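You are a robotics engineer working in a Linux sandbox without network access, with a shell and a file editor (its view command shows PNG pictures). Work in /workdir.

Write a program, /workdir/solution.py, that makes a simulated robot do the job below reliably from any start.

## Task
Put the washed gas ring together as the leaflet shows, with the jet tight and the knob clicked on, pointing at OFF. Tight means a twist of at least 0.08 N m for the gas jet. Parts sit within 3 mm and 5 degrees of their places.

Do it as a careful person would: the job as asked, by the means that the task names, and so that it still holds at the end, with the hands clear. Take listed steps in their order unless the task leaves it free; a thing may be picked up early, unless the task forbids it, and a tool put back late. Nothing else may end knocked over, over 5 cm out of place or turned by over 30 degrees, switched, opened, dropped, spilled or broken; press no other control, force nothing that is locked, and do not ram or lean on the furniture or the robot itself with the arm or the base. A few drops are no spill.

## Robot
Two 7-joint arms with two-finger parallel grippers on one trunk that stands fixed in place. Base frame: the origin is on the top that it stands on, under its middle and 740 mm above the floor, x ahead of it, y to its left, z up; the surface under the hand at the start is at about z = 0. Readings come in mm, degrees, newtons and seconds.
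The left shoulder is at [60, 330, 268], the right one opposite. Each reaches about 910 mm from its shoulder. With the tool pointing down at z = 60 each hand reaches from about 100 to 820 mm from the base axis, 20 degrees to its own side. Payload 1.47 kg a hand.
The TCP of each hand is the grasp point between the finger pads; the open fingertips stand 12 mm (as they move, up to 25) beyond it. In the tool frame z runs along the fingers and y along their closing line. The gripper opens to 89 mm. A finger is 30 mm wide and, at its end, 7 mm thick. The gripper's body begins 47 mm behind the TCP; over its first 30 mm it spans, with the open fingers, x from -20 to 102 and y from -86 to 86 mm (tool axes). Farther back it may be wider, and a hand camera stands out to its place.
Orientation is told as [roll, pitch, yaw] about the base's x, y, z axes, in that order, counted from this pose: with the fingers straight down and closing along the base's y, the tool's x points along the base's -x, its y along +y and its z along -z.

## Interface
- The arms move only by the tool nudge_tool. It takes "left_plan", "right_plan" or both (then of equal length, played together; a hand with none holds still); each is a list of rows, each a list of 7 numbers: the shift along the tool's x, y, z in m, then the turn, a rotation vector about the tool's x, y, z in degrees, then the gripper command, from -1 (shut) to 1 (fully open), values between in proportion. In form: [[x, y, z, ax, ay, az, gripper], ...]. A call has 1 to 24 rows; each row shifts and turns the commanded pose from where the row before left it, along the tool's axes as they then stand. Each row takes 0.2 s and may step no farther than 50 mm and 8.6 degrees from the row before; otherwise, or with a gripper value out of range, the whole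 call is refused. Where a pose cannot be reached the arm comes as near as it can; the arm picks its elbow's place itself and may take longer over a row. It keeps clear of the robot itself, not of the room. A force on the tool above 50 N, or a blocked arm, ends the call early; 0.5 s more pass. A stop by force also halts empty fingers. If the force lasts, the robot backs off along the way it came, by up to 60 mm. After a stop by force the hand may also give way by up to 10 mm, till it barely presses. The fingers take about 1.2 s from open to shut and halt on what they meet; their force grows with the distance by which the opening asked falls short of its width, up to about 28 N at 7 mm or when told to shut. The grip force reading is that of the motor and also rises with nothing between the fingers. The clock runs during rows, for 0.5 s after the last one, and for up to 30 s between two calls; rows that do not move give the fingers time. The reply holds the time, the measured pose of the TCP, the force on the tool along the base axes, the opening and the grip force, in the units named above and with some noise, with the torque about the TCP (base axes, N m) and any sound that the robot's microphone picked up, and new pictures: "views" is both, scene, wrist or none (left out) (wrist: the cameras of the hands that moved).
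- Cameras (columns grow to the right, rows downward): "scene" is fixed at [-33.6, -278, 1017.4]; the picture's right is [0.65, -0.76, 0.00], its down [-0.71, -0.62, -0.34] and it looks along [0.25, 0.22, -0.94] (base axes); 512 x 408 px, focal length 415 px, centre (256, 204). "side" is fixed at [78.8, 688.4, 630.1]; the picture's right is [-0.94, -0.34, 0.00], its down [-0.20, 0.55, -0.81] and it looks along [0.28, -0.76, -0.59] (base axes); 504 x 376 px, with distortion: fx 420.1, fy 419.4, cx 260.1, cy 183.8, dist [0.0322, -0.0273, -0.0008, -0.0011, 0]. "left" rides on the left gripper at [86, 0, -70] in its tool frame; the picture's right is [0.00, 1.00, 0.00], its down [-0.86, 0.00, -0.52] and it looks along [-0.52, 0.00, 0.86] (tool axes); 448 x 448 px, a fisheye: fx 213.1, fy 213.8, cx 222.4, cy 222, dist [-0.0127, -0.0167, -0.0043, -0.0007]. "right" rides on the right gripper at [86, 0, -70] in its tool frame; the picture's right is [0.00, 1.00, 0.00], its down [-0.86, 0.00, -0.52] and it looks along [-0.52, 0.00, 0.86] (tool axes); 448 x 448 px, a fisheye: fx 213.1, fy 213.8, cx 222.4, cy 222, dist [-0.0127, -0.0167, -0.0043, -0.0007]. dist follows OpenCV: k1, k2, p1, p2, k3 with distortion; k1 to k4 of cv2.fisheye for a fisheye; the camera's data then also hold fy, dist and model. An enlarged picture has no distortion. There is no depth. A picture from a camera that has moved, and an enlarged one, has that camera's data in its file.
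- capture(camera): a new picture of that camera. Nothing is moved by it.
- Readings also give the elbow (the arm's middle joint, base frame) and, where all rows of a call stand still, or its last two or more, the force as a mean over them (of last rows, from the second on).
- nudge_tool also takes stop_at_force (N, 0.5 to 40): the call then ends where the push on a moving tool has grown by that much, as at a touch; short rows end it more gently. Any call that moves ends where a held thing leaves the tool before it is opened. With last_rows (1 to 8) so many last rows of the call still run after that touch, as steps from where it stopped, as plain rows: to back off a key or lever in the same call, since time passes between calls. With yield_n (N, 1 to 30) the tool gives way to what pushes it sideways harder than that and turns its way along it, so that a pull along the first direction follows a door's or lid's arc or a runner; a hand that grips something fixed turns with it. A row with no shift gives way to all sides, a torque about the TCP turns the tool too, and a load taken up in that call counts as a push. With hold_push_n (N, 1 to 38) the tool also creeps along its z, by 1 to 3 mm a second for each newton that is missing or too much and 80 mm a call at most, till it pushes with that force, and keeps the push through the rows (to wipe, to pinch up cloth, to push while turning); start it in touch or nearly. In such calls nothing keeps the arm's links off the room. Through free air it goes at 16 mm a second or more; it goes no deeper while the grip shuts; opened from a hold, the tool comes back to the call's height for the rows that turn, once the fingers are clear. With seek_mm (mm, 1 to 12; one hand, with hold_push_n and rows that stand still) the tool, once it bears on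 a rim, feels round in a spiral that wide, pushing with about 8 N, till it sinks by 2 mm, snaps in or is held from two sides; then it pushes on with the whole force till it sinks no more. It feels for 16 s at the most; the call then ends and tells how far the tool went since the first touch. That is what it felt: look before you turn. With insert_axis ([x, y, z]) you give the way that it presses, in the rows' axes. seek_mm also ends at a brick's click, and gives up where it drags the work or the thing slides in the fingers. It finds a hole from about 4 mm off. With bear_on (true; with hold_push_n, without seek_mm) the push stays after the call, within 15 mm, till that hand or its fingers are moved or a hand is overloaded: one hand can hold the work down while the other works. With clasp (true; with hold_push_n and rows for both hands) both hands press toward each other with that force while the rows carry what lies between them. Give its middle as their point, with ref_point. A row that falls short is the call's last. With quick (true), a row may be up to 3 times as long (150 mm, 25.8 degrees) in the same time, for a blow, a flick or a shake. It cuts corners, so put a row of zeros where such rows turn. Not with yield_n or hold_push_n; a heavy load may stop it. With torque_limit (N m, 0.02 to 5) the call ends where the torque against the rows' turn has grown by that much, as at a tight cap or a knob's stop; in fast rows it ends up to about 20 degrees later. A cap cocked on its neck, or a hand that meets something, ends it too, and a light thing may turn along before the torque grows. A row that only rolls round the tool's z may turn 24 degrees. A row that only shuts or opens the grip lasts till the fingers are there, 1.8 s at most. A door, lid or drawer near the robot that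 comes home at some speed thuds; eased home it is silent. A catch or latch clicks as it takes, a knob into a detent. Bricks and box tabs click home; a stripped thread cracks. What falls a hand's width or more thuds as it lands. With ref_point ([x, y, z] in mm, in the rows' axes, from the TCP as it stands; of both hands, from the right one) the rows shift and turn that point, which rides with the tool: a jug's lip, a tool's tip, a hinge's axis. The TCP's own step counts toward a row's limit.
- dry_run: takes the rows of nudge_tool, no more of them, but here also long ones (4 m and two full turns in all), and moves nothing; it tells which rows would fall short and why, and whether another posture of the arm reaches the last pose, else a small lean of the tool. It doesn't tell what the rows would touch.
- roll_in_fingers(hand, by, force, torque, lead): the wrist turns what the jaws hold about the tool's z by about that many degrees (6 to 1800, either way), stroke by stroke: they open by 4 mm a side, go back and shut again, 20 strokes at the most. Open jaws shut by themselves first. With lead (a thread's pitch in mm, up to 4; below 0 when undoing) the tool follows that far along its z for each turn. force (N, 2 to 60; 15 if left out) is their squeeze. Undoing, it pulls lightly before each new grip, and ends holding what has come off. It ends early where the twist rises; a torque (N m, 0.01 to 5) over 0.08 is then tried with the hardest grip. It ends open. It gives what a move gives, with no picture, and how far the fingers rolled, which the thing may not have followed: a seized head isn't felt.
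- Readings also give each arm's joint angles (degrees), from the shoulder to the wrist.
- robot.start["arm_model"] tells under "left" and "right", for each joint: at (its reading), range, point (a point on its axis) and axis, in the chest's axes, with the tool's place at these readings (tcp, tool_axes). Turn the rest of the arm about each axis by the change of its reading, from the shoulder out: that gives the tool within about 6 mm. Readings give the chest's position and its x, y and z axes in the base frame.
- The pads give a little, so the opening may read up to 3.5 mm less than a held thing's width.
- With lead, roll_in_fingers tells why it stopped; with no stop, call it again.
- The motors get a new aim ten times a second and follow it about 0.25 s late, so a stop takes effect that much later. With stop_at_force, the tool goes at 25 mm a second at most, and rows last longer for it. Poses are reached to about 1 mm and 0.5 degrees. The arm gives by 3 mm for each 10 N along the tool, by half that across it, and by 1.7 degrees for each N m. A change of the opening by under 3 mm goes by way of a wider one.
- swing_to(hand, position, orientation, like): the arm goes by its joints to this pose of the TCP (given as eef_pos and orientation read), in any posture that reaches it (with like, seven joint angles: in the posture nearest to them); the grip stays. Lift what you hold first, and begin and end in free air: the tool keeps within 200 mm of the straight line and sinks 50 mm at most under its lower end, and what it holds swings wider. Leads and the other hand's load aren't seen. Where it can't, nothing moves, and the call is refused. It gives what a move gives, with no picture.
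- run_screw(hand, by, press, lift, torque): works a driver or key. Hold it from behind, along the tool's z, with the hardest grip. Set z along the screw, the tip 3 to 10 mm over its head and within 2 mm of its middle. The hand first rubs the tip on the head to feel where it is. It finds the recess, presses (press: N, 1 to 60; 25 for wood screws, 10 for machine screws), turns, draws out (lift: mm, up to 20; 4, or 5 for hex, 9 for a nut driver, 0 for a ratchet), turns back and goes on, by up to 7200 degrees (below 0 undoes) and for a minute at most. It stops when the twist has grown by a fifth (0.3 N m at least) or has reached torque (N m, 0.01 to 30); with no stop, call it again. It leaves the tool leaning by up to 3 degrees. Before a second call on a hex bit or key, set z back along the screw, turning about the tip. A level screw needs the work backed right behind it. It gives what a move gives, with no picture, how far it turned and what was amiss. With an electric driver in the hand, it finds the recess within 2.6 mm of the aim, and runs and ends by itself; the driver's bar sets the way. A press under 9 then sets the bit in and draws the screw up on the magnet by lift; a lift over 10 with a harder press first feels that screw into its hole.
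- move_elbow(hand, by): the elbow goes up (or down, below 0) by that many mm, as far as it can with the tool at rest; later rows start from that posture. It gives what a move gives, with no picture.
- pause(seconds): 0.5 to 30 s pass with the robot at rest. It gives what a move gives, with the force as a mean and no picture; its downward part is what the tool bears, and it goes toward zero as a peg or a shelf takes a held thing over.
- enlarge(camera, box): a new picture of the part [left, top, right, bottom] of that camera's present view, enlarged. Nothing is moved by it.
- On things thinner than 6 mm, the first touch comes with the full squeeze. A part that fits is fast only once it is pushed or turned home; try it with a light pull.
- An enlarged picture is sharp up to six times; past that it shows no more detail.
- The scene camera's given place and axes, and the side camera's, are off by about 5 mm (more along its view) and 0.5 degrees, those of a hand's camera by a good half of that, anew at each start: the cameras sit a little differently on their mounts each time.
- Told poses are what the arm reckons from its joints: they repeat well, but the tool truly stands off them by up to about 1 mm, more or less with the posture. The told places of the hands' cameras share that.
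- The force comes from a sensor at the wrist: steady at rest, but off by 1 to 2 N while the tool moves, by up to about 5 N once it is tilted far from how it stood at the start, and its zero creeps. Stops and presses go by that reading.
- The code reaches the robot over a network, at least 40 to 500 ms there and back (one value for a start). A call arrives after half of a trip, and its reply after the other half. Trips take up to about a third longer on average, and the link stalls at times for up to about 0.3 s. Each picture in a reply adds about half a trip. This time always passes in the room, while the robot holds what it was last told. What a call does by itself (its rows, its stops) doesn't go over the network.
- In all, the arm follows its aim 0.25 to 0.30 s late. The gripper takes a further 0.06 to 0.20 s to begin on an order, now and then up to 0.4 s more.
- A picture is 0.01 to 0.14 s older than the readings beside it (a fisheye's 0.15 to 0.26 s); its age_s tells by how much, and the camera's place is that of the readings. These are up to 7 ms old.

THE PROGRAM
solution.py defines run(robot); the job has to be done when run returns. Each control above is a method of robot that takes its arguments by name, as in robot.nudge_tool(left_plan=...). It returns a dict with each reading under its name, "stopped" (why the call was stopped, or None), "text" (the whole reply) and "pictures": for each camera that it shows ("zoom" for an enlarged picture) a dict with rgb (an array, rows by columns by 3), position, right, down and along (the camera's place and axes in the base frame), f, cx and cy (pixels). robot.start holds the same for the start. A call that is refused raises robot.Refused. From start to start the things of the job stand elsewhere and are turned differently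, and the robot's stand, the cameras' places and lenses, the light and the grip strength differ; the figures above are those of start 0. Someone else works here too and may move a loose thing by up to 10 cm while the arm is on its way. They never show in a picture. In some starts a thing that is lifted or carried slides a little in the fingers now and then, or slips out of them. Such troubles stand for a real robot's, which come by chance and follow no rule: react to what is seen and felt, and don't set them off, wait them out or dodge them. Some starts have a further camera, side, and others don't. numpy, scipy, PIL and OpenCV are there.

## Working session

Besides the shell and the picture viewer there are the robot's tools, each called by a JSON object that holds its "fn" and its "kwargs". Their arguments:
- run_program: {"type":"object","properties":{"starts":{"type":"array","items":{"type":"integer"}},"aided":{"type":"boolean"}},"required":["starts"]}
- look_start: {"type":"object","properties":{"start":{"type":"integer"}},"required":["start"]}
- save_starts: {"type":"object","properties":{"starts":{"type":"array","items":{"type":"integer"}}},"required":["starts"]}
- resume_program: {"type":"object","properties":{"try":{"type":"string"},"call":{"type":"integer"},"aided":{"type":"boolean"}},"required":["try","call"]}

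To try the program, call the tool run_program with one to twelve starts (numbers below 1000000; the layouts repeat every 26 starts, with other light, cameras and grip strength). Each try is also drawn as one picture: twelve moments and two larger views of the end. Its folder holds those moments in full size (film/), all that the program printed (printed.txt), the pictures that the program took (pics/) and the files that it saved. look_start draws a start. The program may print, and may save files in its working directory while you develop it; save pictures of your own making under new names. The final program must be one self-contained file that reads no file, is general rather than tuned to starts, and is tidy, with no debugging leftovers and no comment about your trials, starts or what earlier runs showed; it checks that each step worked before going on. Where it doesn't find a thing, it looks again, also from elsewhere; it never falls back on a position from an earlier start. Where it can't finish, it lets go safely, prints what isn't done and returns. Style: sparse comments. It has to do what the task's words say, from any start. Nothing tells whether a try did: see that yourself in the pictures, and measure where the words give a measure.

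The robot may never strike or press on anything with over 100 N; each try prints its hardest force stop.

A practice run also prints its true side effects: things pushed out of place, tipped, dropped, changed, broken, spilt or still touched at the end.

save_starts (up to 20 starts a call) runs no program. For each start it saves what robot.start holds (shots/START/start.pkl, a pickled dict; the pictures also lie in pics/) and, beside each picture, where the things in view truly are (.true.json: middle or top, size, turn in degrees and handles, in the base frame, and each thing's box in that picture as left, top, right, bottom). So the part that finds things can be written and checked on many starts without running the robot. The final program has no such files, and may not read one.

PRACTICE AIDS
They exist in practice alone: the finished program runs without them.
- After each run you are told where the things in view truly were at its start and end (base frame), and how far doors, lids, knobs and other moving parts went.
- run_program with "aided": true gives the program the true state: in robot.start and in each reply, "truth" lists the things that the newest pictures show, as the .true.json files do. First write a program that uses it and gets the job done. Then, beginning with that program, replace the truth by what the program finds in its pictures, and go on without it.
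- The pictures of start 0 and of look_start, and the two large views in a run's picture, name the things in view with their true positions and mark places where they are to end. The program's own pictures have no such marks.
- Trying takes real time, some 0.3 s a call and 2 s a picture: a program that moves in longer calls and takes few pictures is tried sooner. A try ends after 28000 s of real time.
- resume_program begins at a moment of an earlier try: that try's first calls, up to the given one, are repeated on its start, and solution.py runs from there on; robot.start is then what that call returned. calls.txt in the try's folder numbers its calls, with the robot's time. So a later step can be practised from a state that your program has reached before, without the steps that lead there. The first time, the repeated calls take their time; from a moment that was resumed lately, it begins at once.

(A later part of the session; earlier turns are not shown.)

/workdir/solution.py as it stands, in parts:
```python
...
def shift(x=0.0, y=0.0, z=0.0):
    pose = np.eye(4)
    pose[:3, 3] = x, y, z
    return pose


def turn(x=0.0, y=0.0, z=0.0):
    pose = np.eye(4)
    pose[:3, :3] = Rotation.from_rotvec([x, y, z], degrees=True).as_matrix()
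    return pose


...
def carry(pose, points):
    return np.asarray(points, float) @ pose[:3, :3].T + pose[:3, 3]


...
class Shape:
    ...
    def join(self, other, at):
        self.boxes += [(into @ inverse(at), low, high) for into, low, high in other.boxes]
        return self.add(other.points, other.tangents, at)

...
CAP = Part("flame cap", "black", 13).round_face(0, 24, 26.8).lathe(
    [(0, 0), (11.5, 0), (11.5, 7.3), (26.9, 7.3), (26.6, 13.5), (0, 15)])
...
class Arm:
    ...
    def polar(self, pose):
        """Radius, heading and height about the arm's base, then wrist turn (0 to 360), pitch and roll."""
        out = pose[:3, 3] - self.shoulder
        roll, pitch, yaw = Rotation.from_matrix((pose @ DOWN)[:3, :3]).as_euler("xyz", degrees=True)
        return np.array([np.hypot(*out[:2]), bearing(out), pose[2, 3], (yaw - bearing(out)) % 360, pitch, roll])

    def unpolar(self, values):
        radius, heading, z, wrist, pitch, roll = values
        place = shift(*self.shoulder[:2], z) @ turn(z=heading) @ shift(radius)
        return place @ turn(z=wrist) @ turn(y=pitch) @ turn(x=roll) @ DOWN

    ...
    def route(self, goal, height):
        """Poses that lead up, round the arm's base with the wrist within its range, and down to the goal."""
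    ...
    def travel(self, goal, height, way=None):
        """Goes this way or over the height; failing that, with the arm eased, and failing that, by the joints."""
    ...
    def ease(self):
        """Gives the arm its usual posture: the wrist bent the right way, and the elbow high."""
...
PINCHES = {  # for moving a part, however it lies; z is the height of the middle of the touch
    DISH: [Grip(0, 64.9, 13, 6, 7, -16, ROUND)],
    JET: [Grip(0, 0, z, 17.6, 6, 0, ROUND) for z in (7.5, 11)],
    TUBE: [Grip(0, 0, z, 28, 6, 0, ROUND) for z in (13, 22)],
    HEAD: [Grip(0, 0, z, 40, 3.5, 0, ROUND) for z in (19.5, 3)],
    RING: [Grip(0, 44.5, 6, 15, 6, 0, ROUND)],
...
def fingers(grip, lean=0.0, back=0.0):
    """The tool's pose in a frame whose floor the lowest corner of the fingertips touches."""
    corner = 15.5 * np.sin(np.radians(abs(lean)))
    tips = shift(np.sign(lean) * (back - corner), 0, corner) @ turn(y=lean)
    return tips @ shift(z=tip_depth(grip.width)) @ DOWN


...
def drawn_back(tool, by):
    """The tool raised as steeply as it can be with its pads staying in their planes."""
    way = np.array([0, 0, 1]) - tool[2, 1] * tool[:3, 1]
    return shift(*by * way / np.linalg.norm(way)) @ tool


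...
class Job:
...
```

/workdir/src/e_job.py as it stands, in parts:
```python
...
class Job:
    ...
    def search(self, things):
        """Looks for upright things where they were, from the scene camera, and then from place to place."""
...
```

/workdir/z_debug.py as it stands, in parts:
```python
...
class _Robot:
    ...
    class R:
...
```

```bash
cd /workdir && sed -n 509,640p runs/044_start300/log.txt | grep -v "aim:" | sed 's/  */ /g' | cut -c1-420
```

```text
[195 450.5] > fit_part flame cap
[195 450.5] > search .
[195 450.5] < search = None
[196 450.5] move_elbow r 0 {'hand': 'right', 'by': 300} [361.9 -25.1 169.1] [ -0.2 0.4 135.3] F [0.2 0.1 0.1] T [-0.03 0.04 0. ] w 57.1 E 563 | right hand out of reach, approached as far as the arm can: row 1
[196 452.3] > take flame cap[ 48.86 -228.12 0. 0. 0. -0. ] .
[196 452.3] > choose . .
[196 452.3] < choose = None
[196 452.3] < take flame cap[ 48.86 -228.12 0. 0. 0. -0. ] = False
[196 452.3] > bring_out flame cap[ 48.86 -228.12 0. 0. 0. -0. ]
[197 452.3] move_elbow r 0 {'hand': 'right', 'by': 300} [361.8 -25.1 169.1] [ -0.2 0.4 135.3] F [ 0.3 0. -0.3] T [-0.01 0.05 0. ] w 57.1 E 563 | right hand out of reach, approached as far as the arm can: row 1
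[197 453.5] > take flame cap[ 48.86 -228.12 0. 0. 0. -0. ] .
[197 453.5] > choose . .
[198 453.5] dry_run right right hand would fall short: row 7 (row 7: the arm would meet the robot's body; short by 10.0 mm and 0.0 degrees; another posture of the arm reaches the last pose)
[199 453.5] dry_run right right hand would fall short: row 7 (row 7: the arm would meet the robot's body; short by 3.0 mm and 0.0 degrees; another posture of the arm reaches the last pose)
[200 453.5] dry_run right right hand would fall short: row 7 (row 7: the arm would meet the robot's body; short by 7.0 mm and 0.0 degrees; another posture of the arm reaches the last pose)
[201 453.5] dry_run right right hand would fall short: row 7 (row 7: the arm would meet the robot's body; short by 7.0 mm and 0.0 degrees; another posture of the arm reaches the last pose)
[202 453.5] < choose = .
[203 453.5] nudge_tool r 24 [ 47.3 -218.5 88.7] [ 0. -15.2 -83.8] F [ 0.7 -0.1 0.4] T [ 0.02 0.1 -0.01] w 64.4 E 438 | 
[204 464.1] FIT sight flame cap score 0.73 n 96 change(tool) [ 2.44 -1.64 -0.27 0. 0. 0. ] in body [-314.98 -201. -0.38 -0. -0. -0.11]
[204 464.1] FIT sight flame cap score 0.53 n 96 change(tool) [ 1.8 -1.76 0.11 -0. -0. -0. ] in body [-314.84 -203.44 -2.58 -0. -0. -0.1 ]
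[204 464.1] FIT sight flame cap score 0.71 n 96 change(tool) [ 1.49 -1.64 1.67 0. 0. 0. ] in body [-315.01 -200.72 -0.01 -0. -0. -0.11]
[204 464.1] FIT sight flame cap score 0.73 n 96 change(tool) [0.13 0.32 0.28 0. 0. 0. ] in body [-315. -200.94 -0.31 -0. -0. -0.11]
[206 464.1] nudge_tool r 4 {'stop_at_force': 10} [ 45.9 -216.1 42.7] [ 0. -15.2 -83.8] F [ 0.6 -0.3 0.4] T [ 0.04 0.09 -0.02] w 64.4 E 378 | 
[207 468.2] FIT sight flame cap score 0.75 n 96 change(tool) [-0.39 -0.14 0.74 0. -0. 0. ] in body [-315.1 -201.26 -0.61 -0. -0. -0.11]
[207 468.2] FIT sight flame cap score 0.61 n 96 change(tool) [-0. -0.4 -0.38 0. 0. 0.01] in body [-315.16 -203.26 -1.63 -0. -0. -0.12]
[207 468.2] FIT sight flame cap score 0.74 n 96 change(tool) [-2.31 -0.13 3.22 0. 0. 0. ] in body [-315.1 -201.11 -0.5 -0. -0. -0.11]
[208 468.2] nudge_tool r 2 [ 46. -216. 42.8] [ 0.1 -15.2 -83.8] F [ 0.6 -0.3 0.2] T [ 0.03 0.09 -0.02] w 64.4 E 378 | 
[209 470.2] nudge_tool r 4 {'stop_at_force': 8} [ 46.1 -215.6 33.5] [ 0. -15.2 -83.8] F [ 0.7 -0.3 0. ] T [ 0.03 0.1 -0.02] w 64.4 E 380 | 
[210 471.9] nudge_tool r 1 [ 46.1 -213.6 36.7] [ 0.1 -15.3 -83.9] F [ 1.3 0.6 12.2] T [-0.12 0.07 -0.03] w 0.0 E 380 | 
[210 475.2] ! TROUBLE in take the fingers missed the flame cap
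[210 475.2] ! TROUBLE in bring_out the fingers missed the flame cap
[210 475.2] > back_off flame cap[ 46.76 -225.33 0. -0. 0. -0.01] False
[211 475.2] nudge_tool r 1 [ 46.1 -213.3 36.5] [ 0. -15.2 -83.9] F [ 0.7 -0.1 0.4] T [ 0. 0.11 -0.03] w 63.7 E 380 | 
[212 477.6] nudge_tool r 2 [ 45.3 -215.4 63.3] [ 0. -15.1 -83.9] F [ 0.7 -0.2 0.2] T [ 0.02 0.1 -0.02] w 63.7 E 357 | 
[213 478.8] move_elbow r 0 {'hand': 'right', 'by': 300} [ 45.3 -215.4 63.2] [ 0. -15.2 -83.9] F [0.4 0. 0.1] T [-0.01 0.06 -0.01] w 63.7 E 362 | right hand out of reach, approached as far as the arm can: row 1
[213 480.4] < back_off flame cap[ 46.76 -225.33 0. -0. 0. -0.01] = None
[213 480.4] > search ['flame cap']
[213 480.4] > hand_views [ 46.76 -225.33]
[215 480.4] nudge_tool r 16 [ 202.5 -135.4 250.1] [ -0.1 0. -149.8] F [ 0.3 -0.1 0.3] T [0.01 0.06 0. ] w 88.4 E 385 | 
[216 484.8] < hand_views = .
[216 484.8] > recognise flame cap[ 46.76 -225.33 0. -0. 0. -0.01] .
[216 484.8] spot flame cap [(0.58, [50.0, -239.0, 0.0, -0.0])]
[216 484.8] < recognise flame cap[ 50.36 -238.56 0. 0. 0. -0. ] = True
[216 484.8] < search = None
[217 484.8] move_elbow r 0 {'hand': 'right', 'by': 300} [ 202.4 -135.2 249.7] [ 0. -0.1 -149.8] F [ 0. -0.4 0.3] T [0.04 0. 0.01] w 88.4 E 500 | right hand out of reach, approached as far as the arm can: row 1
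[217 487.6] > take flame cap[ 50.36 -238.56 0. 0. 0. -0. ] .
[217 487.6] > choose . .
[217 487.6] < choose = None
[217 487.6] < take flame cap[ 50.36 -238.56 0. 0. 0. -0. ] = False
[217 487.6] > bring_out flame cap[ 50.36 -238.56 0. 0. 0. -0. ]
[218 487.6] move_elbow r 0 {'hand': 'right', 'by': 300} [ 202.5 -135.3 250.1] [ -0.1 0. -149.8] F [ 0.1 -0.1 0.1] T [0. 0.03 0. ] w 88.4 E 500 | right hand out of reach, approached as far as the arm can: row 1
[218 488.8] > take flame cap[ 50.36 -238.56 0. 0. 0. -0. ] .
[218 488.8] > choose . .
[219 488.8] dry_run right right hand would fall short: row 6 (row 6: joint 2, 4 at its end (1 is at the shoulder); short by 9.0 mm and 0.0 degrees; another posture of the arm reaches the last pose)
[220 488.8] < choose = .
[221 488.8] nudge_tool r 15 [ 49.6 -229.1 88.6] [ 0. -15.1 -83.8] F [ 0.8 -0.6 0.2] T [ 0.09 0.13 -0.03] w 63.7 E 222 | 
[222 497.2] FIT sight flame cap score 0.73 n 96 change(tool) [ 0.21 -0.14 0.49 0. 0. 0. ] in body [-311.76 -213.63 -0.54 -0. -0. -0.1 ]
[222 497.2] FIT sight flame cap score 0.71 n 96 change(tool) [ 1.13 -0.14 -1.43 0. -0. 0. ] in body [-311.74 -213.95 -0.92 -0. -0. -0.11]
[222 497.2] FIT sight flame cap score 0.68 n 96 change(tool) [-0.71 -0.14 2.43 -0. 0. -0. ] in body [-311.78 -213.32 -0.17 -0. -0. -0.1 ]
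[222 497.2] FIT sight flame cap score 0.73 n 96 change(tool) [-0.31 -0.2 0.62 0. 0. 0. ] in body [-311.76 -213.61 -0.52 -0. -0. -0.1 ]
[224 497.2] nudge_tool r 4 {'stop_at_force': 10} [ 49.5 -227.7 43.4] [ -0.1 -15. -83.9] F [ 0.8 -0.7 -0.1] T [ 0.06 0.13 -0.03] w 63.7 E 190 | 
[225 501.3] FIT sight flame cap score 0.73 n 96 change(tool) [-0.05 -0.06 0.53 0. -0. -0. ] in body [-311.85 -213.36 -0.5 -0. -0. -0.1 ]
[225 501.3] FIT sight flame cap score 0.59 n 96 change(tool) [-0.31 -0.05 -0.01 0. 0. 0. ] in body [-311.58 -216.1 -1.91 -0. -0. -0.1 ]
[225 501.3] FIT sight flame cap score 0.72 n 96 change(tool) [-1.98 -0.07 3. -0. 0. -0. ] in body [-311.85 -213.23 -0.39 -0. -0. -0.1 ]
[226 501.3] nudge_tool r 2 [ 49.6 -227.8 43.4] [ 0. -15. -83.9] F [ 0.6 -0.5 0.2] T [ 0.06 0.1 -0.02] w 63.7 E 196 | 
[227 503.2] nudge_tool r 5 {'stop_at_force': 8} [ 52.6 -229. 35.7] [ 0.9 -15.2 -84.3] F [ 0.8 -0.4 0.1] T [ 0.03 0.12 -0.02] w 63.7 E 163 | the right forearm leant on something, up to 60 N hardest press of base, trunk or arm so far: 48 N stops so far: 1 stopped in row 5 (right hand): the arm was blocked (forearm on something outside); the commanded pose is now the measured one
[227 505.1] ! TROUBLE in take the fingers met something over the flame cap
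[227 505.1] ! TROUBLE in bring_out the fingers met something over the flame cap
[227 505.1] > back_off flame cap[ 50.06 -237.58 0. -0. 0. -0. ] False
[228 505.1] nudge_tool r 3 [ 52.1 -229.3 65.6] [ 0.9 -15.2 -84.3] F [ 0.8 -0.3 -0.1] T [ 0.02 0.11 -0.02] w 63.7 E 187 | the right forearm leant on something, up to 47 N hardest press of base, trunk or arm so far: 48 N stops so far: 1
[229 506.6] move_elbow r 0 {'hand': 'right', 'by': 300} [ 52. -229.5 65.4] [ 0.9 -15.3 -84.3] F [ 0.7 -0.5 0. ] T [ 0.04 0.1 -0.02] w 63.7 E 287 | right hand out of reach, approached as far as the arm can: row 1 hardest press of base, trunk or arm so far: 48 N stops so far: 1
[229 508.0] < back_off flame cap[ 50.06 -237.58 0. -0. 0. -0. ] = None
[229 508.0] > search ['flame cap']
[229 508.0] > hand_views [ 50.06 -237.58]
[231 508.0] nudge_tool r 17 [ 206.3 -147.3 250.1] [ 0.1 -0.1 -150.1] F [ 0.3 -0.5 0.2] T [0.05 0.06 0.01] w 88.4 E 343 | hardest press of base, trunk or arm so far: 48 N stops so far: 1
[232 512.7] < hand_views = .
[232 512.7] > recognise flame cap[ 50.06 -237.58 0. -0. 0. -0. ] .
[232 512.7] spot flame cap [(0.57, [51.0, -239.0, 0.0, -0.0])]
[232 512.7] < recognise flame cap[ 50.6 -238.95 0. 0. 0. -0. ] = True
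[232 512.7] < search = None
[233 512.7] move_elbow r 0 {'hand': 'right', 'by': 300} [ 206.3 -147.5 249.9] [ 0.1 0. -150.1] F [ 0.2 -0.7 0. ] T [0.09 0.04 0.01] w 88.4 E 489 | right hand out of reach, approached as far as the arm can: row 1 hardest press of base, trunk or arm so far: 48 N stops so far: 1
[233 515.5] > take flame cap[ 50.6 -238.95 0. 0. 0. -0. ] .
[233 515.5] > choose . .
[233 515.5] < choose = None
[233 515.5] < take flame cap[ 50.6 -238.95 0. 0. 0. -0. ] = False
[233 515.5] > bring_out flame cap[ 50.6 -238.95 0. 0. 0. -0. ]
[234 515.5] move_elbow r 0 {'hand': 'right', 'by': 300} [ 206.4 -147.5 249.9] [ 0.1 -0.1 -150.1] F [ 0.1 -0.3 -0.2] T [0.03 0.02 0.01] w 88.4 E 494 | right hand out of reach, approached as far as the arm can: row 1 hardest press of base, trunk or arm so far: 48 N stops so far: 1
[234 516.8] > take flame cap[ 50.6 -238.95 0. 0. 0. -0. ] .
[234 516.8] > choose . .
[235 516.8] dry_run right right hand would fall short: row 7 (row 7: joint 2, 4 at its end (1 is at the shoulder); short by 9.0 mm and 0.0 degrees; another posture of the arm reaches the last pose)
[236 516.8] < choose = .
[237 516.8] nudge_tool r 16 [ 49.4 -229.2 88.2] [ 0. -14.8 -84. ] F [ 0.6 -0.5 -0.1] T [ 0.04 0.09 -0.02] w 63.7 E 212 | hardest press of base, trunk or arm so far: 48 N stops so far: 1
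[238 525.4] FIT sight flame cap score 0.72 n 96 change(tool) [ 0.63 -0.45 0.43 0. 0. 0. ] in body [-311.87 -213.62 -0.58 -0. -0. -0.1 ]
[238 525.4] FIT sight flame cap score 0.70 n 96 change(tool) [ 1.58 -0.46 -1.52 0. -0. 0. ] in body [-311.85 -213.92 -0.94 -0. -0. -0.11]
[238 525.4] FIT sight flame cap score 0.68 n 96 change(tool) [-0.31 -0.45 2.36 0. 0. 0. ] in body [-311.89 -213.32 -0.21 -0. -0. -0.1 ]
[238 525.4] FIT sight flame cap score 0.72 n 96 change(tool) [0.06 0.04 0.56 0. 0. 0. ] in body [-311.87 -213.61 -0.56 -0. -0. -0.1 ]
[240 525.4] nudge_tool r 4 {'stop_at_force': 10} [ 48.8 -228.5 43.5] [ 0. -14.8 -84.1] F [ 0.6 -0.2 0.1] T [ 0.01 0.09 -0.02] w 63.7 E 194 | hardest press of base, trunk or arm so far: 48 N stops so far: 1
[241 529.6] FIT sight flame cap score 0.73 n 96 change(tool) [-0.3 0.08 0.62 0. -0. 0. ] in body [-311.79 -213.58 -0.52 -0. -0. -0.11]
[241 529.6] FIT sight flame cap score 0.61 n 96 change(tool) [ 0.4 -0.31 -0.71 0. -0. 0. ] in body [-312.03 -215.19 -1.42 -0. -0. -0.11]
[241 529.6] FIT sight flame cap score 0.74 n 96 change(tool) [-2.21 0.09 3.08 0. 0. 0. ] in body [-311.79 -213.45 -0.42 -0. -0. -0.11]
[242 529.6] nudge_tool r 2 [ 48.9 -228.5 43.5] [ 0.1 -14.8 -84.1] F [ 0.7 -0.5 -0.1] T [ 0.05 0.11 -0.02] w 63.7 E 194 | hardest press of base, trunk or arm so far: 48 N stops so far: 1
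[243 531.5] nudge_tool r 5 {'stop_at_force': 8} [ 53.8 -227.7 36.5] [ 1. -15. -84.6] F [ 0.8 -0.5 0.3] T [ 0.06 0.12 -0.02] w 63.7 E 164 | the right forearm leant on something, up to 51 N hardest press of base, trunk or arm so far: 51 N stops so far: 2 stopped in row 5 (right hand): the arm was blocked (forearm on something outside); the commanded pose is now the measured one
[243 533.4] ! TROUBLE in take the fingers met something over the flame cap
[243 533.4] ! TROUBLE in bring_out the fingers met something over the flame cap
[243 533.4] > back_off flame cap[ 50.12 -237.78 0. 0. 0. -0. ] True
[244 533.4] nudge_tool r 3 [ 53. -228.5 66.6] [ 1.1 -14.8 -84.6] F [ 0.6 -0.5 0.3] T [ 0.06 0.1 -0.03] w 63.7 E 189 | the right forearm leant on something, up to 25 N hardest press of base, trunk or arm so far: 51 N stops so far: 2
```

```bash
cd /workdir && for d in runs/*; do n=${d##*start}; if [[ $n =~ ^[0-9]+$ ]] && [ $((n % 26)) = 14 ]; then echo "== $d"; [ -f $d/log.txt ] && awk '/> fit_part flame cap|> take flame cap/{p=1} /> fit_part pot/{p=0} p' $d/log.txt | grep -v "aim:\|FIT" | sed 's/  */ /g' | cut -c1-200 | grep "nudge\|TROUBLE\|dry\|bring_out\|TOOK" | head -9; fi; done
```

```text
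== runs/025_start66
[209 499.1] > bring_out flame cap[ 48.28 -222.59 0. -0. 0. -0. ]
[212 500.4] nudge_tool r 19 [ 47.3 -213.2 82.2] [ 0. -15.1 -83.8] F [ 0.1 -0.4 -0.7] T [0.04 0. 0. ] w 66.5 E 456 | 
[214 507.5] dry_run right right hand would fall short: row 1 (row 1: the arm would meet the robot's body; short by 55.0 mm and 0.0 degrees; another posture of the arm reaches the last pose)
[215 507.5] dry_run right right hand would fall short: row 2 (row 2: the arm would meet the robot's body; short by 55.0 mm and 0.0 degrees; another posture of the arm reaches the last pose)
[216 507.5] dry_run right right hand would fall short: row 3 (row 3: the arm would meet the robot's body; short by 2.0 mm and 4.0 degrees; another posture of the arm reaches the last pose)
[217 507.5] dry_run right right hand would fall short: row 5, 6 (row 5: the arm would meet the robot's body; short by 5.0 mm and 0.0 degrees; another posture of the arm reaches the last pose)
[218 507.5] dry_run right right hand would fall short: row 1, 2 (row 1: the arm would meet the robot's body; short by 11.0 mm and 0.0 degrees; another posture of the arm reaches the last pose)
[219 507.5] dry_run right right hand would fall short: row 6 (row 6: the arm would meet the robot's body; short by 9.0 mm and 0.0 degrees; another posture of the arm reaches the last pose)
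[220 507.5] dry_run right right hand would fall short: row 3, 5, 6 (row 3: the arm would meet the robot's body; short by 7.0 mm and 19.0 degrees; another posture of the arm reaches the last pose)
== runs/027_start1054
[432 872.5] > bring_out flame cap[-80.1 47.08 0. -0. 0. -0. ]
[434 873.6] dry_run right right hand would fall short: row 5, 6, 7, 8 (row 5: the arm would meet the robot's body; short by 108.0 mm and 8.0 degrees; another posture of the arm reaches the last pose)
[435 873.6] dry_run right right hand would fall short: row 5, 6, 7, 8 (row 5: the arm would meet the robot's body; short by 106.0 mm and 6.0 degrees; another posture of the arm reaches the last pose)
[436 873.6] dry_run right right hand would fall short: row 5, 6, 7, 8 (row 5: the arm would meet the robot's body; short by 118.0 mm and 6.0 degrees; another posture of the arm reaches the last pose)
[437 873.6] dry_run right right hand would fall short: row 5, 6, 7, 8 (row 5: the arm would meet the robot's body; short by 106.0 mm and 4.0 degrees; another posture of the arm reaches the last pose)
[438 873.6] dry_run right right hand would fall short: row 5, 6, 7, 8 (row 5: the arm would meet the robot's body; short by 106.0 mm and 8.0 degrees; another posture of the arm reaches the last pose)
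[439 873.6] dry_run right right hand would fall short: row 5, 6, 7, 8 (row 5: the arm would meet the robot's body; short by 128.0 mm and 4.0 degrees; another posture of the arm reaches the last pose)
[440 873.6] dry_run right right hand would fall short: row 5, 6, 7, 8 (row 5: the arm would meet the robot's body; short by 117.0 mm and 5.0 degrees; another posture of the arm reaches the last pose)
[441 873.6] dry_run right right hand would fall short: row 5, 6, 7, 8 (row 5: the arm would meet the robot's body; short by 121.0 mm and 5.0 degrees; another posture of the arm reaches the last pose)
== runs/028_start118
[224 407.4] > bring_out flame cap[ 51.18 -226.64 0. 0. 0. 0. ]
[227 408.3] nudge_tool r 20 [ 50. -217.1 81.2] [ -0.1 -15.2 -84.9] F [-0.2 0.1 0.6] T [ 0.01 -0.04 0. ] w 64.0 E 425 | 
[230 416.6] nudge_tool r 3 [ 46.6 -215.6 43.7] [ 0. -15.1 -84.9] F [-0.2 -0.1 0.6] T [ 0.04 -0.04 0. ] w 64.0 E 381 | 
[232 418.3] nudge_tool r 2 [ 46.6 -215.7 43.6] [ 0. -15.1 -85. ] F [-0.3 0. 0.5] T [ 0.01 -0.04 0. ] w 64.0 E 381 | 
[233 419.5] nudge_tool r 7 {'stop_at_force': 8} [ 47.1 -215.7 27.1] [ 0. -15.1 -85. ] F [0.1 0. 0.3] T [ 0. 0.01 -0.02] w 64.0 E 379 | 
[234 421.6] nudge_tool r 1 [ 47. -215.7 27.1] [ 0. -15.1 -85. ] F [0. 0.1 0.7] T [-0.01 0. -0.02] w 53.5 E 379 | 
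[235 423.5] nudge_tool r 3 [ 46.7 -215.7 36.9] [ 0. -15.1 -85. ] F [-0.3 0.2 -1.1] T [-0.02 -0.04 -0.01] w 53.5 E 369 | 
[236 424.7] TOOK flame cap w 54 z 10.4 tool tilt 15 part tilt 0
[237 424.7] dry_run right right hand would fall short: row 3, 4, 5, 6 (row 3: joint 1 at its end (1 is at the shoulder); short by 121.0 mm and 21.0 degrees; another posture of the arm reaches the last
== runs/032_start170
[376 786.5] > bring_out flame cap[ 49.13 -227.74 0. 0. 0. -0. ]
[379 787.5] nudge_tool r 16 [ 47.6 -219. 81.5] [ 0. -15. -83.9] F [ 0.2 -0.1 -0.7] T [-0.02 0.04 0. ] w 63.8 E 413 | 
[382 794.5] nudge_tool r 3 [ 45.2 -216.1 43.3] [ 0. -15. -83.9] F [ 0.3 -0.1 -0.3] T [0.01 0.04 0. ] w 63.8 E 377 | 
[384 796.2] nudge_tool r 2 [ 45.2 -215.8 43.4] [ 0. -14.9 -83.9] F [ 0.2 0.1 -0.3] T [-0.02 0.04 0. ] w 63.8 E 377 | 
[385 797.6] nudge_tool r 7 {'stop_at_force': 8} [ 44.8 -215.5 26. ] [ 0. -14.9 -83.9] F [ 0.1 0.1 -0.2] T [-0.02 0.03 0. ] w 63.8 E 377 | 
[386 799.6] nudge_tool r 1 [ 44.7 -215.4 26.1] [ 0. -14.9 -83.9] F [0.2 0.5 0. ] T [-0.06 0.02 -0.01] w 53.6 E 377 | 
[387 801.4] nudge_tool r 2 [ 44.8 -215.3 36.5] [ 0. -14.9 -83.9] F [ 0.2 0.1 -1.7] T [-0.02 0.04 -0.01] w 53.6 E 369 | 
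[388 802.5] TOOK flame cap w 54 z 10.4 tool tilt 15 part tilt 0
[389 802.5] dry_run right right hand would fall short: row 3, 4, 5, 6 (row 3: joint 1 at its end (1 is at the shoulder); short by 103.0 mm and 13.0 degrees; another posture of the arm reaches the last
== runs/034_start1106
== runs/043_start300
== runs/044_start300
[196 452.3] > bring_out flame cap[ 48.86 -228.12 0. 0. 0. -0. ]
[198 453.5] dry_run right right hand would fall short: row 7 (row 7: the arm would meet the robot's body; short by 10.0 mm and 0.0 degrees; another posture of the arm reaches the last pose)
[199 453.5] dry_run right right hand would fall short: row 7 (row 7: the arm would meet the robot's body; short by 3.0 mm and 0.0 degrees; another posture of the arm reaches the last pose)
[200 453.5] dry_run right right hand would fall short: row 7 (row 7: the arm would meet the robot's body; short by 7.0 mm and 0.0 degrees; another posture of the arm reaches the last pose)
[201 453.5] dry_run right right hand would fall short: row 7 (row 7: the arm would meet the robot's body; short by 7.0 mm and 0.0 degrees; another posture of the arm reaches the last pose)
[203 453.5] nudge_tool r 24 [ 47.3 -218.5 88.7] [ 0. -15.2 -83.8] F [ 0.7 -0.1 0.4] T [ 0.02 0.1 -0.01] w 64.4 E 438 | 
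[206 464.1] nudge_tool r 4 {'stop_at_force': 10} [ 45.9 -216.1 42.7] [ 0. -15.2 -83.8] F [ 0.6 -0.3 0.4] T [ 0.04 0.09 -0.02] w 64.4 E 378 | 
[208 468.2] nudge_tool r 2 [ 46. -216. 42.8] [ 0.1 -15.2 -83.8] F [ 0.6 -0.3 0.2] T [ 0.03 0.09 -0.02] w 64.4 E 378 | 
[209 470.2] nudge_tool r 4 {'stop_at_force': 8} [ 46.1 -215.6 33.5] [ 0. -15.2 -83.8] F [ 0.7 -0.3 0. ] T [ 0.03 0.1 -0.02] w 64.4 E 380 | 
```

```bash
cd /workdir && grep -l "leant on" runs/*/log.txt | tr '\n' ' '; python3 - <<'E'
import glob,re,numpy as np
from scipy.spatial.transform import Rotation as R
rows=[]
for f in sorted(glob.glob('runs/0[234]*/log.txt')):
    for l in open(f):
        m=re.search(r'(nudge_tool|move_elbow) ([rl]) .*?\[([-\d. ]+)\] \[([-\d. ]+)\] F .* E (\d+)',l)
        if m:
            p=np.array(m.group(3).split(),float); o=np.array(m.group(4).split(),float)
            up=R.from_euler('xyz',o,degrees=True).apply([0,0,1])
            sh=np.array([60,-330 if m.group(2)=='r' else 330,268])
            w=p+247*up-sh
            rows.append((np.linalg.norm(w),w[2],np.hypot(*w[:2]),int(m.group(5)),p[2],f.split('/')[1],m.group(1)))
a=np.array([r[:5] for r in rows])
print(len(a))
for lo in range(150,330,10):
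    s=a[(a[:,0]>=lo)&(a[:,0]<lo+10)]
    if len(s): print(lo,len(s),np.percentile(s[:,3],[0,10,50,90]).round())
low={}
for r in rows:
    if r[3]<260: low.setdefault(r[5],[]).append((r[3],round(r[0]),round(r[1])))
for k,v in low.items(): print(k,len(v),min(v))
E
```

```text
runs/021_start32/log.txt runs/034_start1100/log.txt runs/034_start1101/log.txt runs/034_start1104/log.txt runs/036_start1104/log.txt runs/037_start1112/log.txt runs/044_start300/log.txt 25849
150 36 [558. 560. 560. 560.]
160 32 [160. 162. 190. 557.]
170 115 [144. 203. 331. 377.]
180 110 [220. 335. 394. 441.]
190 119 [298. 369. 421. 478.]
200 117 [367. 411. 480. 546.]
210 200 [317. 458. 542. 555.]
220 241 [405. 453. 533. 556.]
230 279 [290. 430. 533. 558.]
240 343 [289. 500. 550. 562.]
250 483 [234. 461. 545. 563.]
260 331 [333. 483. 546. 563.]
270 236 [257. 470. 544. 565.]
280 280 [311. 524. 559. 565.]
290 391 [404. 534. 554. 564.]
300 629 [201. 437. 545. 564.]
310 570 [259. 428. 532. 564.]
320 502 [222. 474. 554. 564.]
023_start47 2 (201, 308, 230)
025_start73 3 (160, 165, 65)
027_start1040 2 (257, 549, -71)
028_start114 3 (254, 174, 11)
030_start142 3 (218, 169, 65)
030_start151 3 (163, 165, 65)
030_start152 3 (162, 164, 66)
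032_start166 3 (234, 172, 11)
033_start208 5 (147, 174, 20)
033_start215 8 (234, 251, -3)
041_start1114 3 (164, 164, 67)
041_start1118 5 (144, 174, 20)
041_start1119 8 (211, 341, 229)
044_start300 16 (163, 166, 6)
```

```bash
cd /workdir && cat > probe.py <<'E'

def run(robot):
    job = Job(robot)
    arm = job.arms[0]
    arm.asked = 64
    arm.travel(arm.unpolar([260, 70, 200, 180, 0, 0]), 250)
    arm.ease()
    grip = PINCHES[CAP][0]
    out = []
    for skew in (0, -30, 30, -60):
        for lean in (15, 25, 35, 45, 55):
            res = []
            for flip in (0, 180):
                tools = []
                for r in range(150, 69, -5):
                    place = shift(*arm.shoulder[:2], 2) @ turn(z=97) @ shift(r) @ turn(z=skew)
                    tools.append(place @ fingers(grip, lean) @ turn(z=flip))
                way = arm.route(drawn_back(tools[0], 55), 150)
                way = way[-(24 - len(tools)):]
                t = robot.dry_run(right_plan=arm.rows(way + tools, 1e4, 1e4))["text"]
                m = re.search(r"short: row (\d+)", t)
                k = int(m.group(1)) - len(way) - 1 if m else None
                why = re.search(r"\(row \d+: ([^;]*)", t)
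                span = np.linalg.norm(carry(tools[9], [0, 0, -247]) - arm.shoulder)
                res.append(f"flip {flip} wr {arm.polar(tools[9])[3]:.0f} span {span:.0f} first short r={None if k is None else 150 - 5 * k} {why and why.group(1)[:28]}")
            out.append(f"skew {skew} lean {lean}: " + " | ".join(res))
    open("probe.txt", "w").write("\n".join(out))
E
cat src/*.py probe.py > solution.py
```

```text
(no output)
```

{"fn": "run_program", "kwargs": {"starts": [1132], "aided": true}}

```text
start 1132: the program ran to its end; ended at 11 s after 42 calls; force stops 0; side effects: none; picture: runs/045_start1132/film.png
truly, at the start (base frame, mm): spill dish middle [391.0, 231.0, 10.0], turned -94.0 degrees; mixing tube middle [160.0, -68.0, 15.0], turned -53.0 degrees; burner head middle [381.0, -208.0, 12.0], turned -85.0 degrees; flame ring middle [215.0, 163.0, 6.0], turned 156.0 degrees; ring cover middle [227.0, -209.0, 7.0], turned -101.0 degrees; inner crown middle [97.0, -22.0, 8.0], turned 98.0 degrees; flame cap middle [47.0, -226.0, 8.0], turned 120.0 degrees; pot support middle [201.0, -338.0, 47.0], turned -87.0 degrees; pot support middle [247.0, -335.0, 47.0], turned -87.0 degrees; pot support middle [293.0, -333.0, 47.0], turned -87.0 degrees; pot support middle [339.0, -330.0, 47.0], turned -87.0 degrees; gas jet middle [53.0, 93.0, 10.0], turned -125.0 degrees; gas knob middle [133.0, 46.0, 13.0], turned 68.0 degrees; gas ring body middle [352.0, -25.0, 38.0], turned -90.0 degrees; leaflet middle [584.0, -25.0, 133.0], turned -90.0 degrees; blue draining holder middle [270.0, -337.0, 16.0], turned -87.0 degrees
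truly, at the end (base frame, mm): spill dish middle [391.0, 231.0, 10.0], turned -94.0 degrees; mixing tube middle [160.0, -68.0, 15.0], turned -53.0 degrees; burner head middle [381.0, -208.0, 12.0], turned -85.0 degrees; flame ring middle [215.0, 163.0, 6.0], turned 156.0 degrees; ring cover middle [227.0, -209.0, 7.0], turned -101.0 degrees; inner crown middle [97.0, -22.0, 8.0], turned 98.0 degrees; flame cap middle [47.0, -226.0, 8.0], turned 120.0 degrees; pot support middle [201.0, -338.0, 47.0], turned -87.0 degrees; pot support middle [247.0, -335.0, 47.0], turned -87.0 degrees; pot support middle [293.0, -333.0, 47.0], turned -87.0 degrees; pot support middle [339.0, -330.0, 47.0], turned -87.0 degrees; gas jet middle [53.0, 93.0, 10.0], turned -125.0 degrees; gas knob middle [133.0, 46.0, 13.0], turned 68.0 degrees; gas ring body middle [352.0, -25.0, 38.0], turned -90.0 degrees; leaflet middle [584.0, -25.0, 133.0], turned -90.0 degrees; blue draining holder middle [270.0, -337.0, 16.0], turned -87.0 degrees
```

```bash
cd /workdir && cp clean_043.py solution.py; cat runs/045*/probe.txt
```

```text
skew 0 lean 15: flip 0 wr 0 span 171 first short r=145 the arm would meet the robot | flip 180 wr 180 span 171 first short r=105 the arm would meet the robot
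skew 0 lean 25: flip 0 wr 0 span 213 first short r=120 the arm would meet the robot | flip 180 wr 180 span 213 first short r=80 the arm would meet the robot
skew 0 lean 35: flip 0 wr 0 span 253 first short r=100 the arm would meet the robot | flip 180 wr 180 span 253 first short r=150 the arm would meet the robot
skew 0 lean 45: flip 0 wr 0 span 291 first short r=150 the arm would meet the robot | flip 180 wr 180 span 291 first short r=150 the arm would meet the robot
skew 0 lean 55: flip 0 wr 0 span 328 first short r=160 the arm would meet the robot | flip 180 wr 180 span 328 first short r=155 the arm would meet the robot
skew -30 lean 15: flip 0 wr 330 span 165 first short r=135 the arm would meet the robot | flip 180 wr 150 span 165 first short r=110 the arm would meet the robot
skew -30 lean 25: flip 0 wr 331 span 205 first short r=120 the arm would meet the robot | flip 180 wr 151 span 205 first short r=95 the arm would meet the robot
skew -30 lean 35: flip 0 wr 331 span 245 first short r=100 the arm would meet the robot | flip 180 wr 151 span 245 first short r=85 the arm would meet the robot
skew -30 lean 45: flip 0 wr 331 span 283 first short r=90 the arm would meet the robot | flip 180 wr 151 span 283 first short r=90 the arm would meet the robot
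skew -30 lean 55: flip 0 wr 331 span 319 first short r=90 the arm would meet the robot | flip 180 wr 151 span 319 first short r=90 the arm would meet the robot
skew 30 lean 15: flip 0 wr 30 span 165 first short r=135 joint 4, 7 at its end (1 is  | flip 180 wr 210 span 165 first short r=115 the arm would meet the robot
skew 30 lean 25: flip 0 wr 29 span 205 first short r=115 the arm would meet the robot | flip 180 wr 209 span 205 first short r=100 the arm would meet the robot
skew 30 lean 35: flip 0 wr 29 span 245 first short r=95 the arm would meet the robot | flip 180 wr 209 span 245 first short r=95 the arm would meet the robot
skew 30 lean 45: flip 0 wr 29 span 283 first short r=160 the arm would meet the robot | flip 180 wr 209 span 283 first short r=160 the arm would meet the robot
skew 30 lean 55: flip 0 wr 29 span 319 first short r=165 the arm would meet the robot | flip 180 wr 209 span 319 first short r=160 the arm would meet the robot
skew -60 lean 15: flip 0 wr 301 span 149 first short r=130 the arm would meet the robot | flip 180 wr 121 span 149 first short r=130 the arm would meet the robot
skew -60 lean 25: flip 0 wr 301 span 184 first short r=105 the arm would meet the robot | flip 180 wr 121 span 184 first short r=105 the arm would meet the robot
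skew -60 lean 35: flip 0 wr 302 span 221 first short r=100 the arm would meet the robot | flip 180 wr 122 span 221 first short r=100 the arm would meet the robot
skew -60 lean 45: flip 0 wr 302 span 257 first short r=100 the arm would meet the robot | flip 180 wr 122 span 257 first short r=100 the arm would meet the robot
skew -60 lean 55: flip 0 wr 302 span 293 first short r=100 the arm would meet the robot | flip 180 wr 122 span 293 first short r=100 the arm would meet the robot
```

```bash
cd /workdir && python3 - <<'E'
import glob,re,numpy as np
from scipy.spatial.transform import Rotation as R
out={}
for f in sorted(glob.glob('runs/0[34]*/log.txt')+glob.glob('runs/028*/log.txt')):
    part=None;sub=None
    n=int(f.split('/')[1].split('start')[1])
    for l in open(f):
        m=re.search(r'> fit_part (.*)',l)
        if m: part=m.group(1)
        m=re.search(r'> (take|insert|set_down|rake|hand_views|calibrate)',l)
        if m: sub=m.group(1)
        m=re.search(r'(nudge_tool) ([rl]) .*?\[([-\d. ]+)\] \[([-\d. ]+)\] F .* E (\d+)',l)
        if m:
            p=np.array(m.group(3).split(),float); o=np.array(m.group(4).split(),float)
            up=R.from_euler('xyz',o,degrees=True).apply([0,0,1])
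            sh=np.array([60,-330 if m.group(2)=='r' else 330,268])
            w=p+247*up-sh; s=np.linalg.norm(w)
            if s<190 and part:
                k=(n%26,part,sub); v=(round(s),int(m.group(5)),round(np.degrees(np.arccos(up[2]))),round(np.hypot(*(p-sh)[:2])),n)
                out[k]=min(out.get(k,v),v)
for k in sorted(out): print(k,'span,E,tilt,r,start',out[k])
E
```

```text
(0, 'inner crown', 'take') span,E,tilt,r,start (174, 144, 0, 173, 1118)
(2, 'pot support', 'insert') span,E,tilt,r,start (187, 443, 45, 357, 1120)
(3, 'inner crown', 'take') span,E,tilt,r,start (184, 441, 15, 121, 1121)
(4, 'mixing tube', 'take') span,E,tilt,r,start (178, 367, 15, 114, 134)
(5, 'pot support', 'take') span,E,tilt,r,start (179, 316, 1, 167, 135)
(6, 'gas jet', 'take') span,E,tilt,r,start (177, 345, 15, 113, 136)
(7, 'inner crown', 'take') span,E,tilt,r,start (178, 334, 15, 119, 215)
(10, 'gas jet', 'take') span,E,tilt,r,start (172, 234, 15, 107, 166)
(11, 'mixing tube', 'take') span,E,tilt,r,start (189, 402, 0, 189, 167)
(11, 'ring cover', 'take') span,E,tilt,r,start (181, 379, 0, 181, 167)
(12, 'pot support', 'take') span,E,tilt,r,start (169, 218, 1, 156, 142)
(13, 'gas knob', 'take') span,E,tilt,r,start (185, 429, 0, 185, 169)
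(14, 'flame cap', 'take') span,E,tilt,r,start (166, 163, 15, 101, 300)
(18, 'inner crown', 'take') span,E,tilt,r,start (182, 333, 0, 181, 148)
(20, 'inner crown', 'take') span,E,tilt,r,start (185, 420, 15, 121, 150)
(21, 'pot support', 'take') span,E,tilt,r,start (165, 163, 1, 152, 151)
(22, 'pot support', 'take') span,E,tilt,r,start (164, 162, 1, 149, 152)
(23, 'pot support', 'take') span,E,tilt,r,start (188, 409, 1, 178, 153)
(25, 'gas jet', 'take') span,E,tilt,r,start (179, 361, 15, 115, 155)
(25, 'inner crown', 'take') span,E,tilt,r,start (179, 374, 15, 116, 1117)
```

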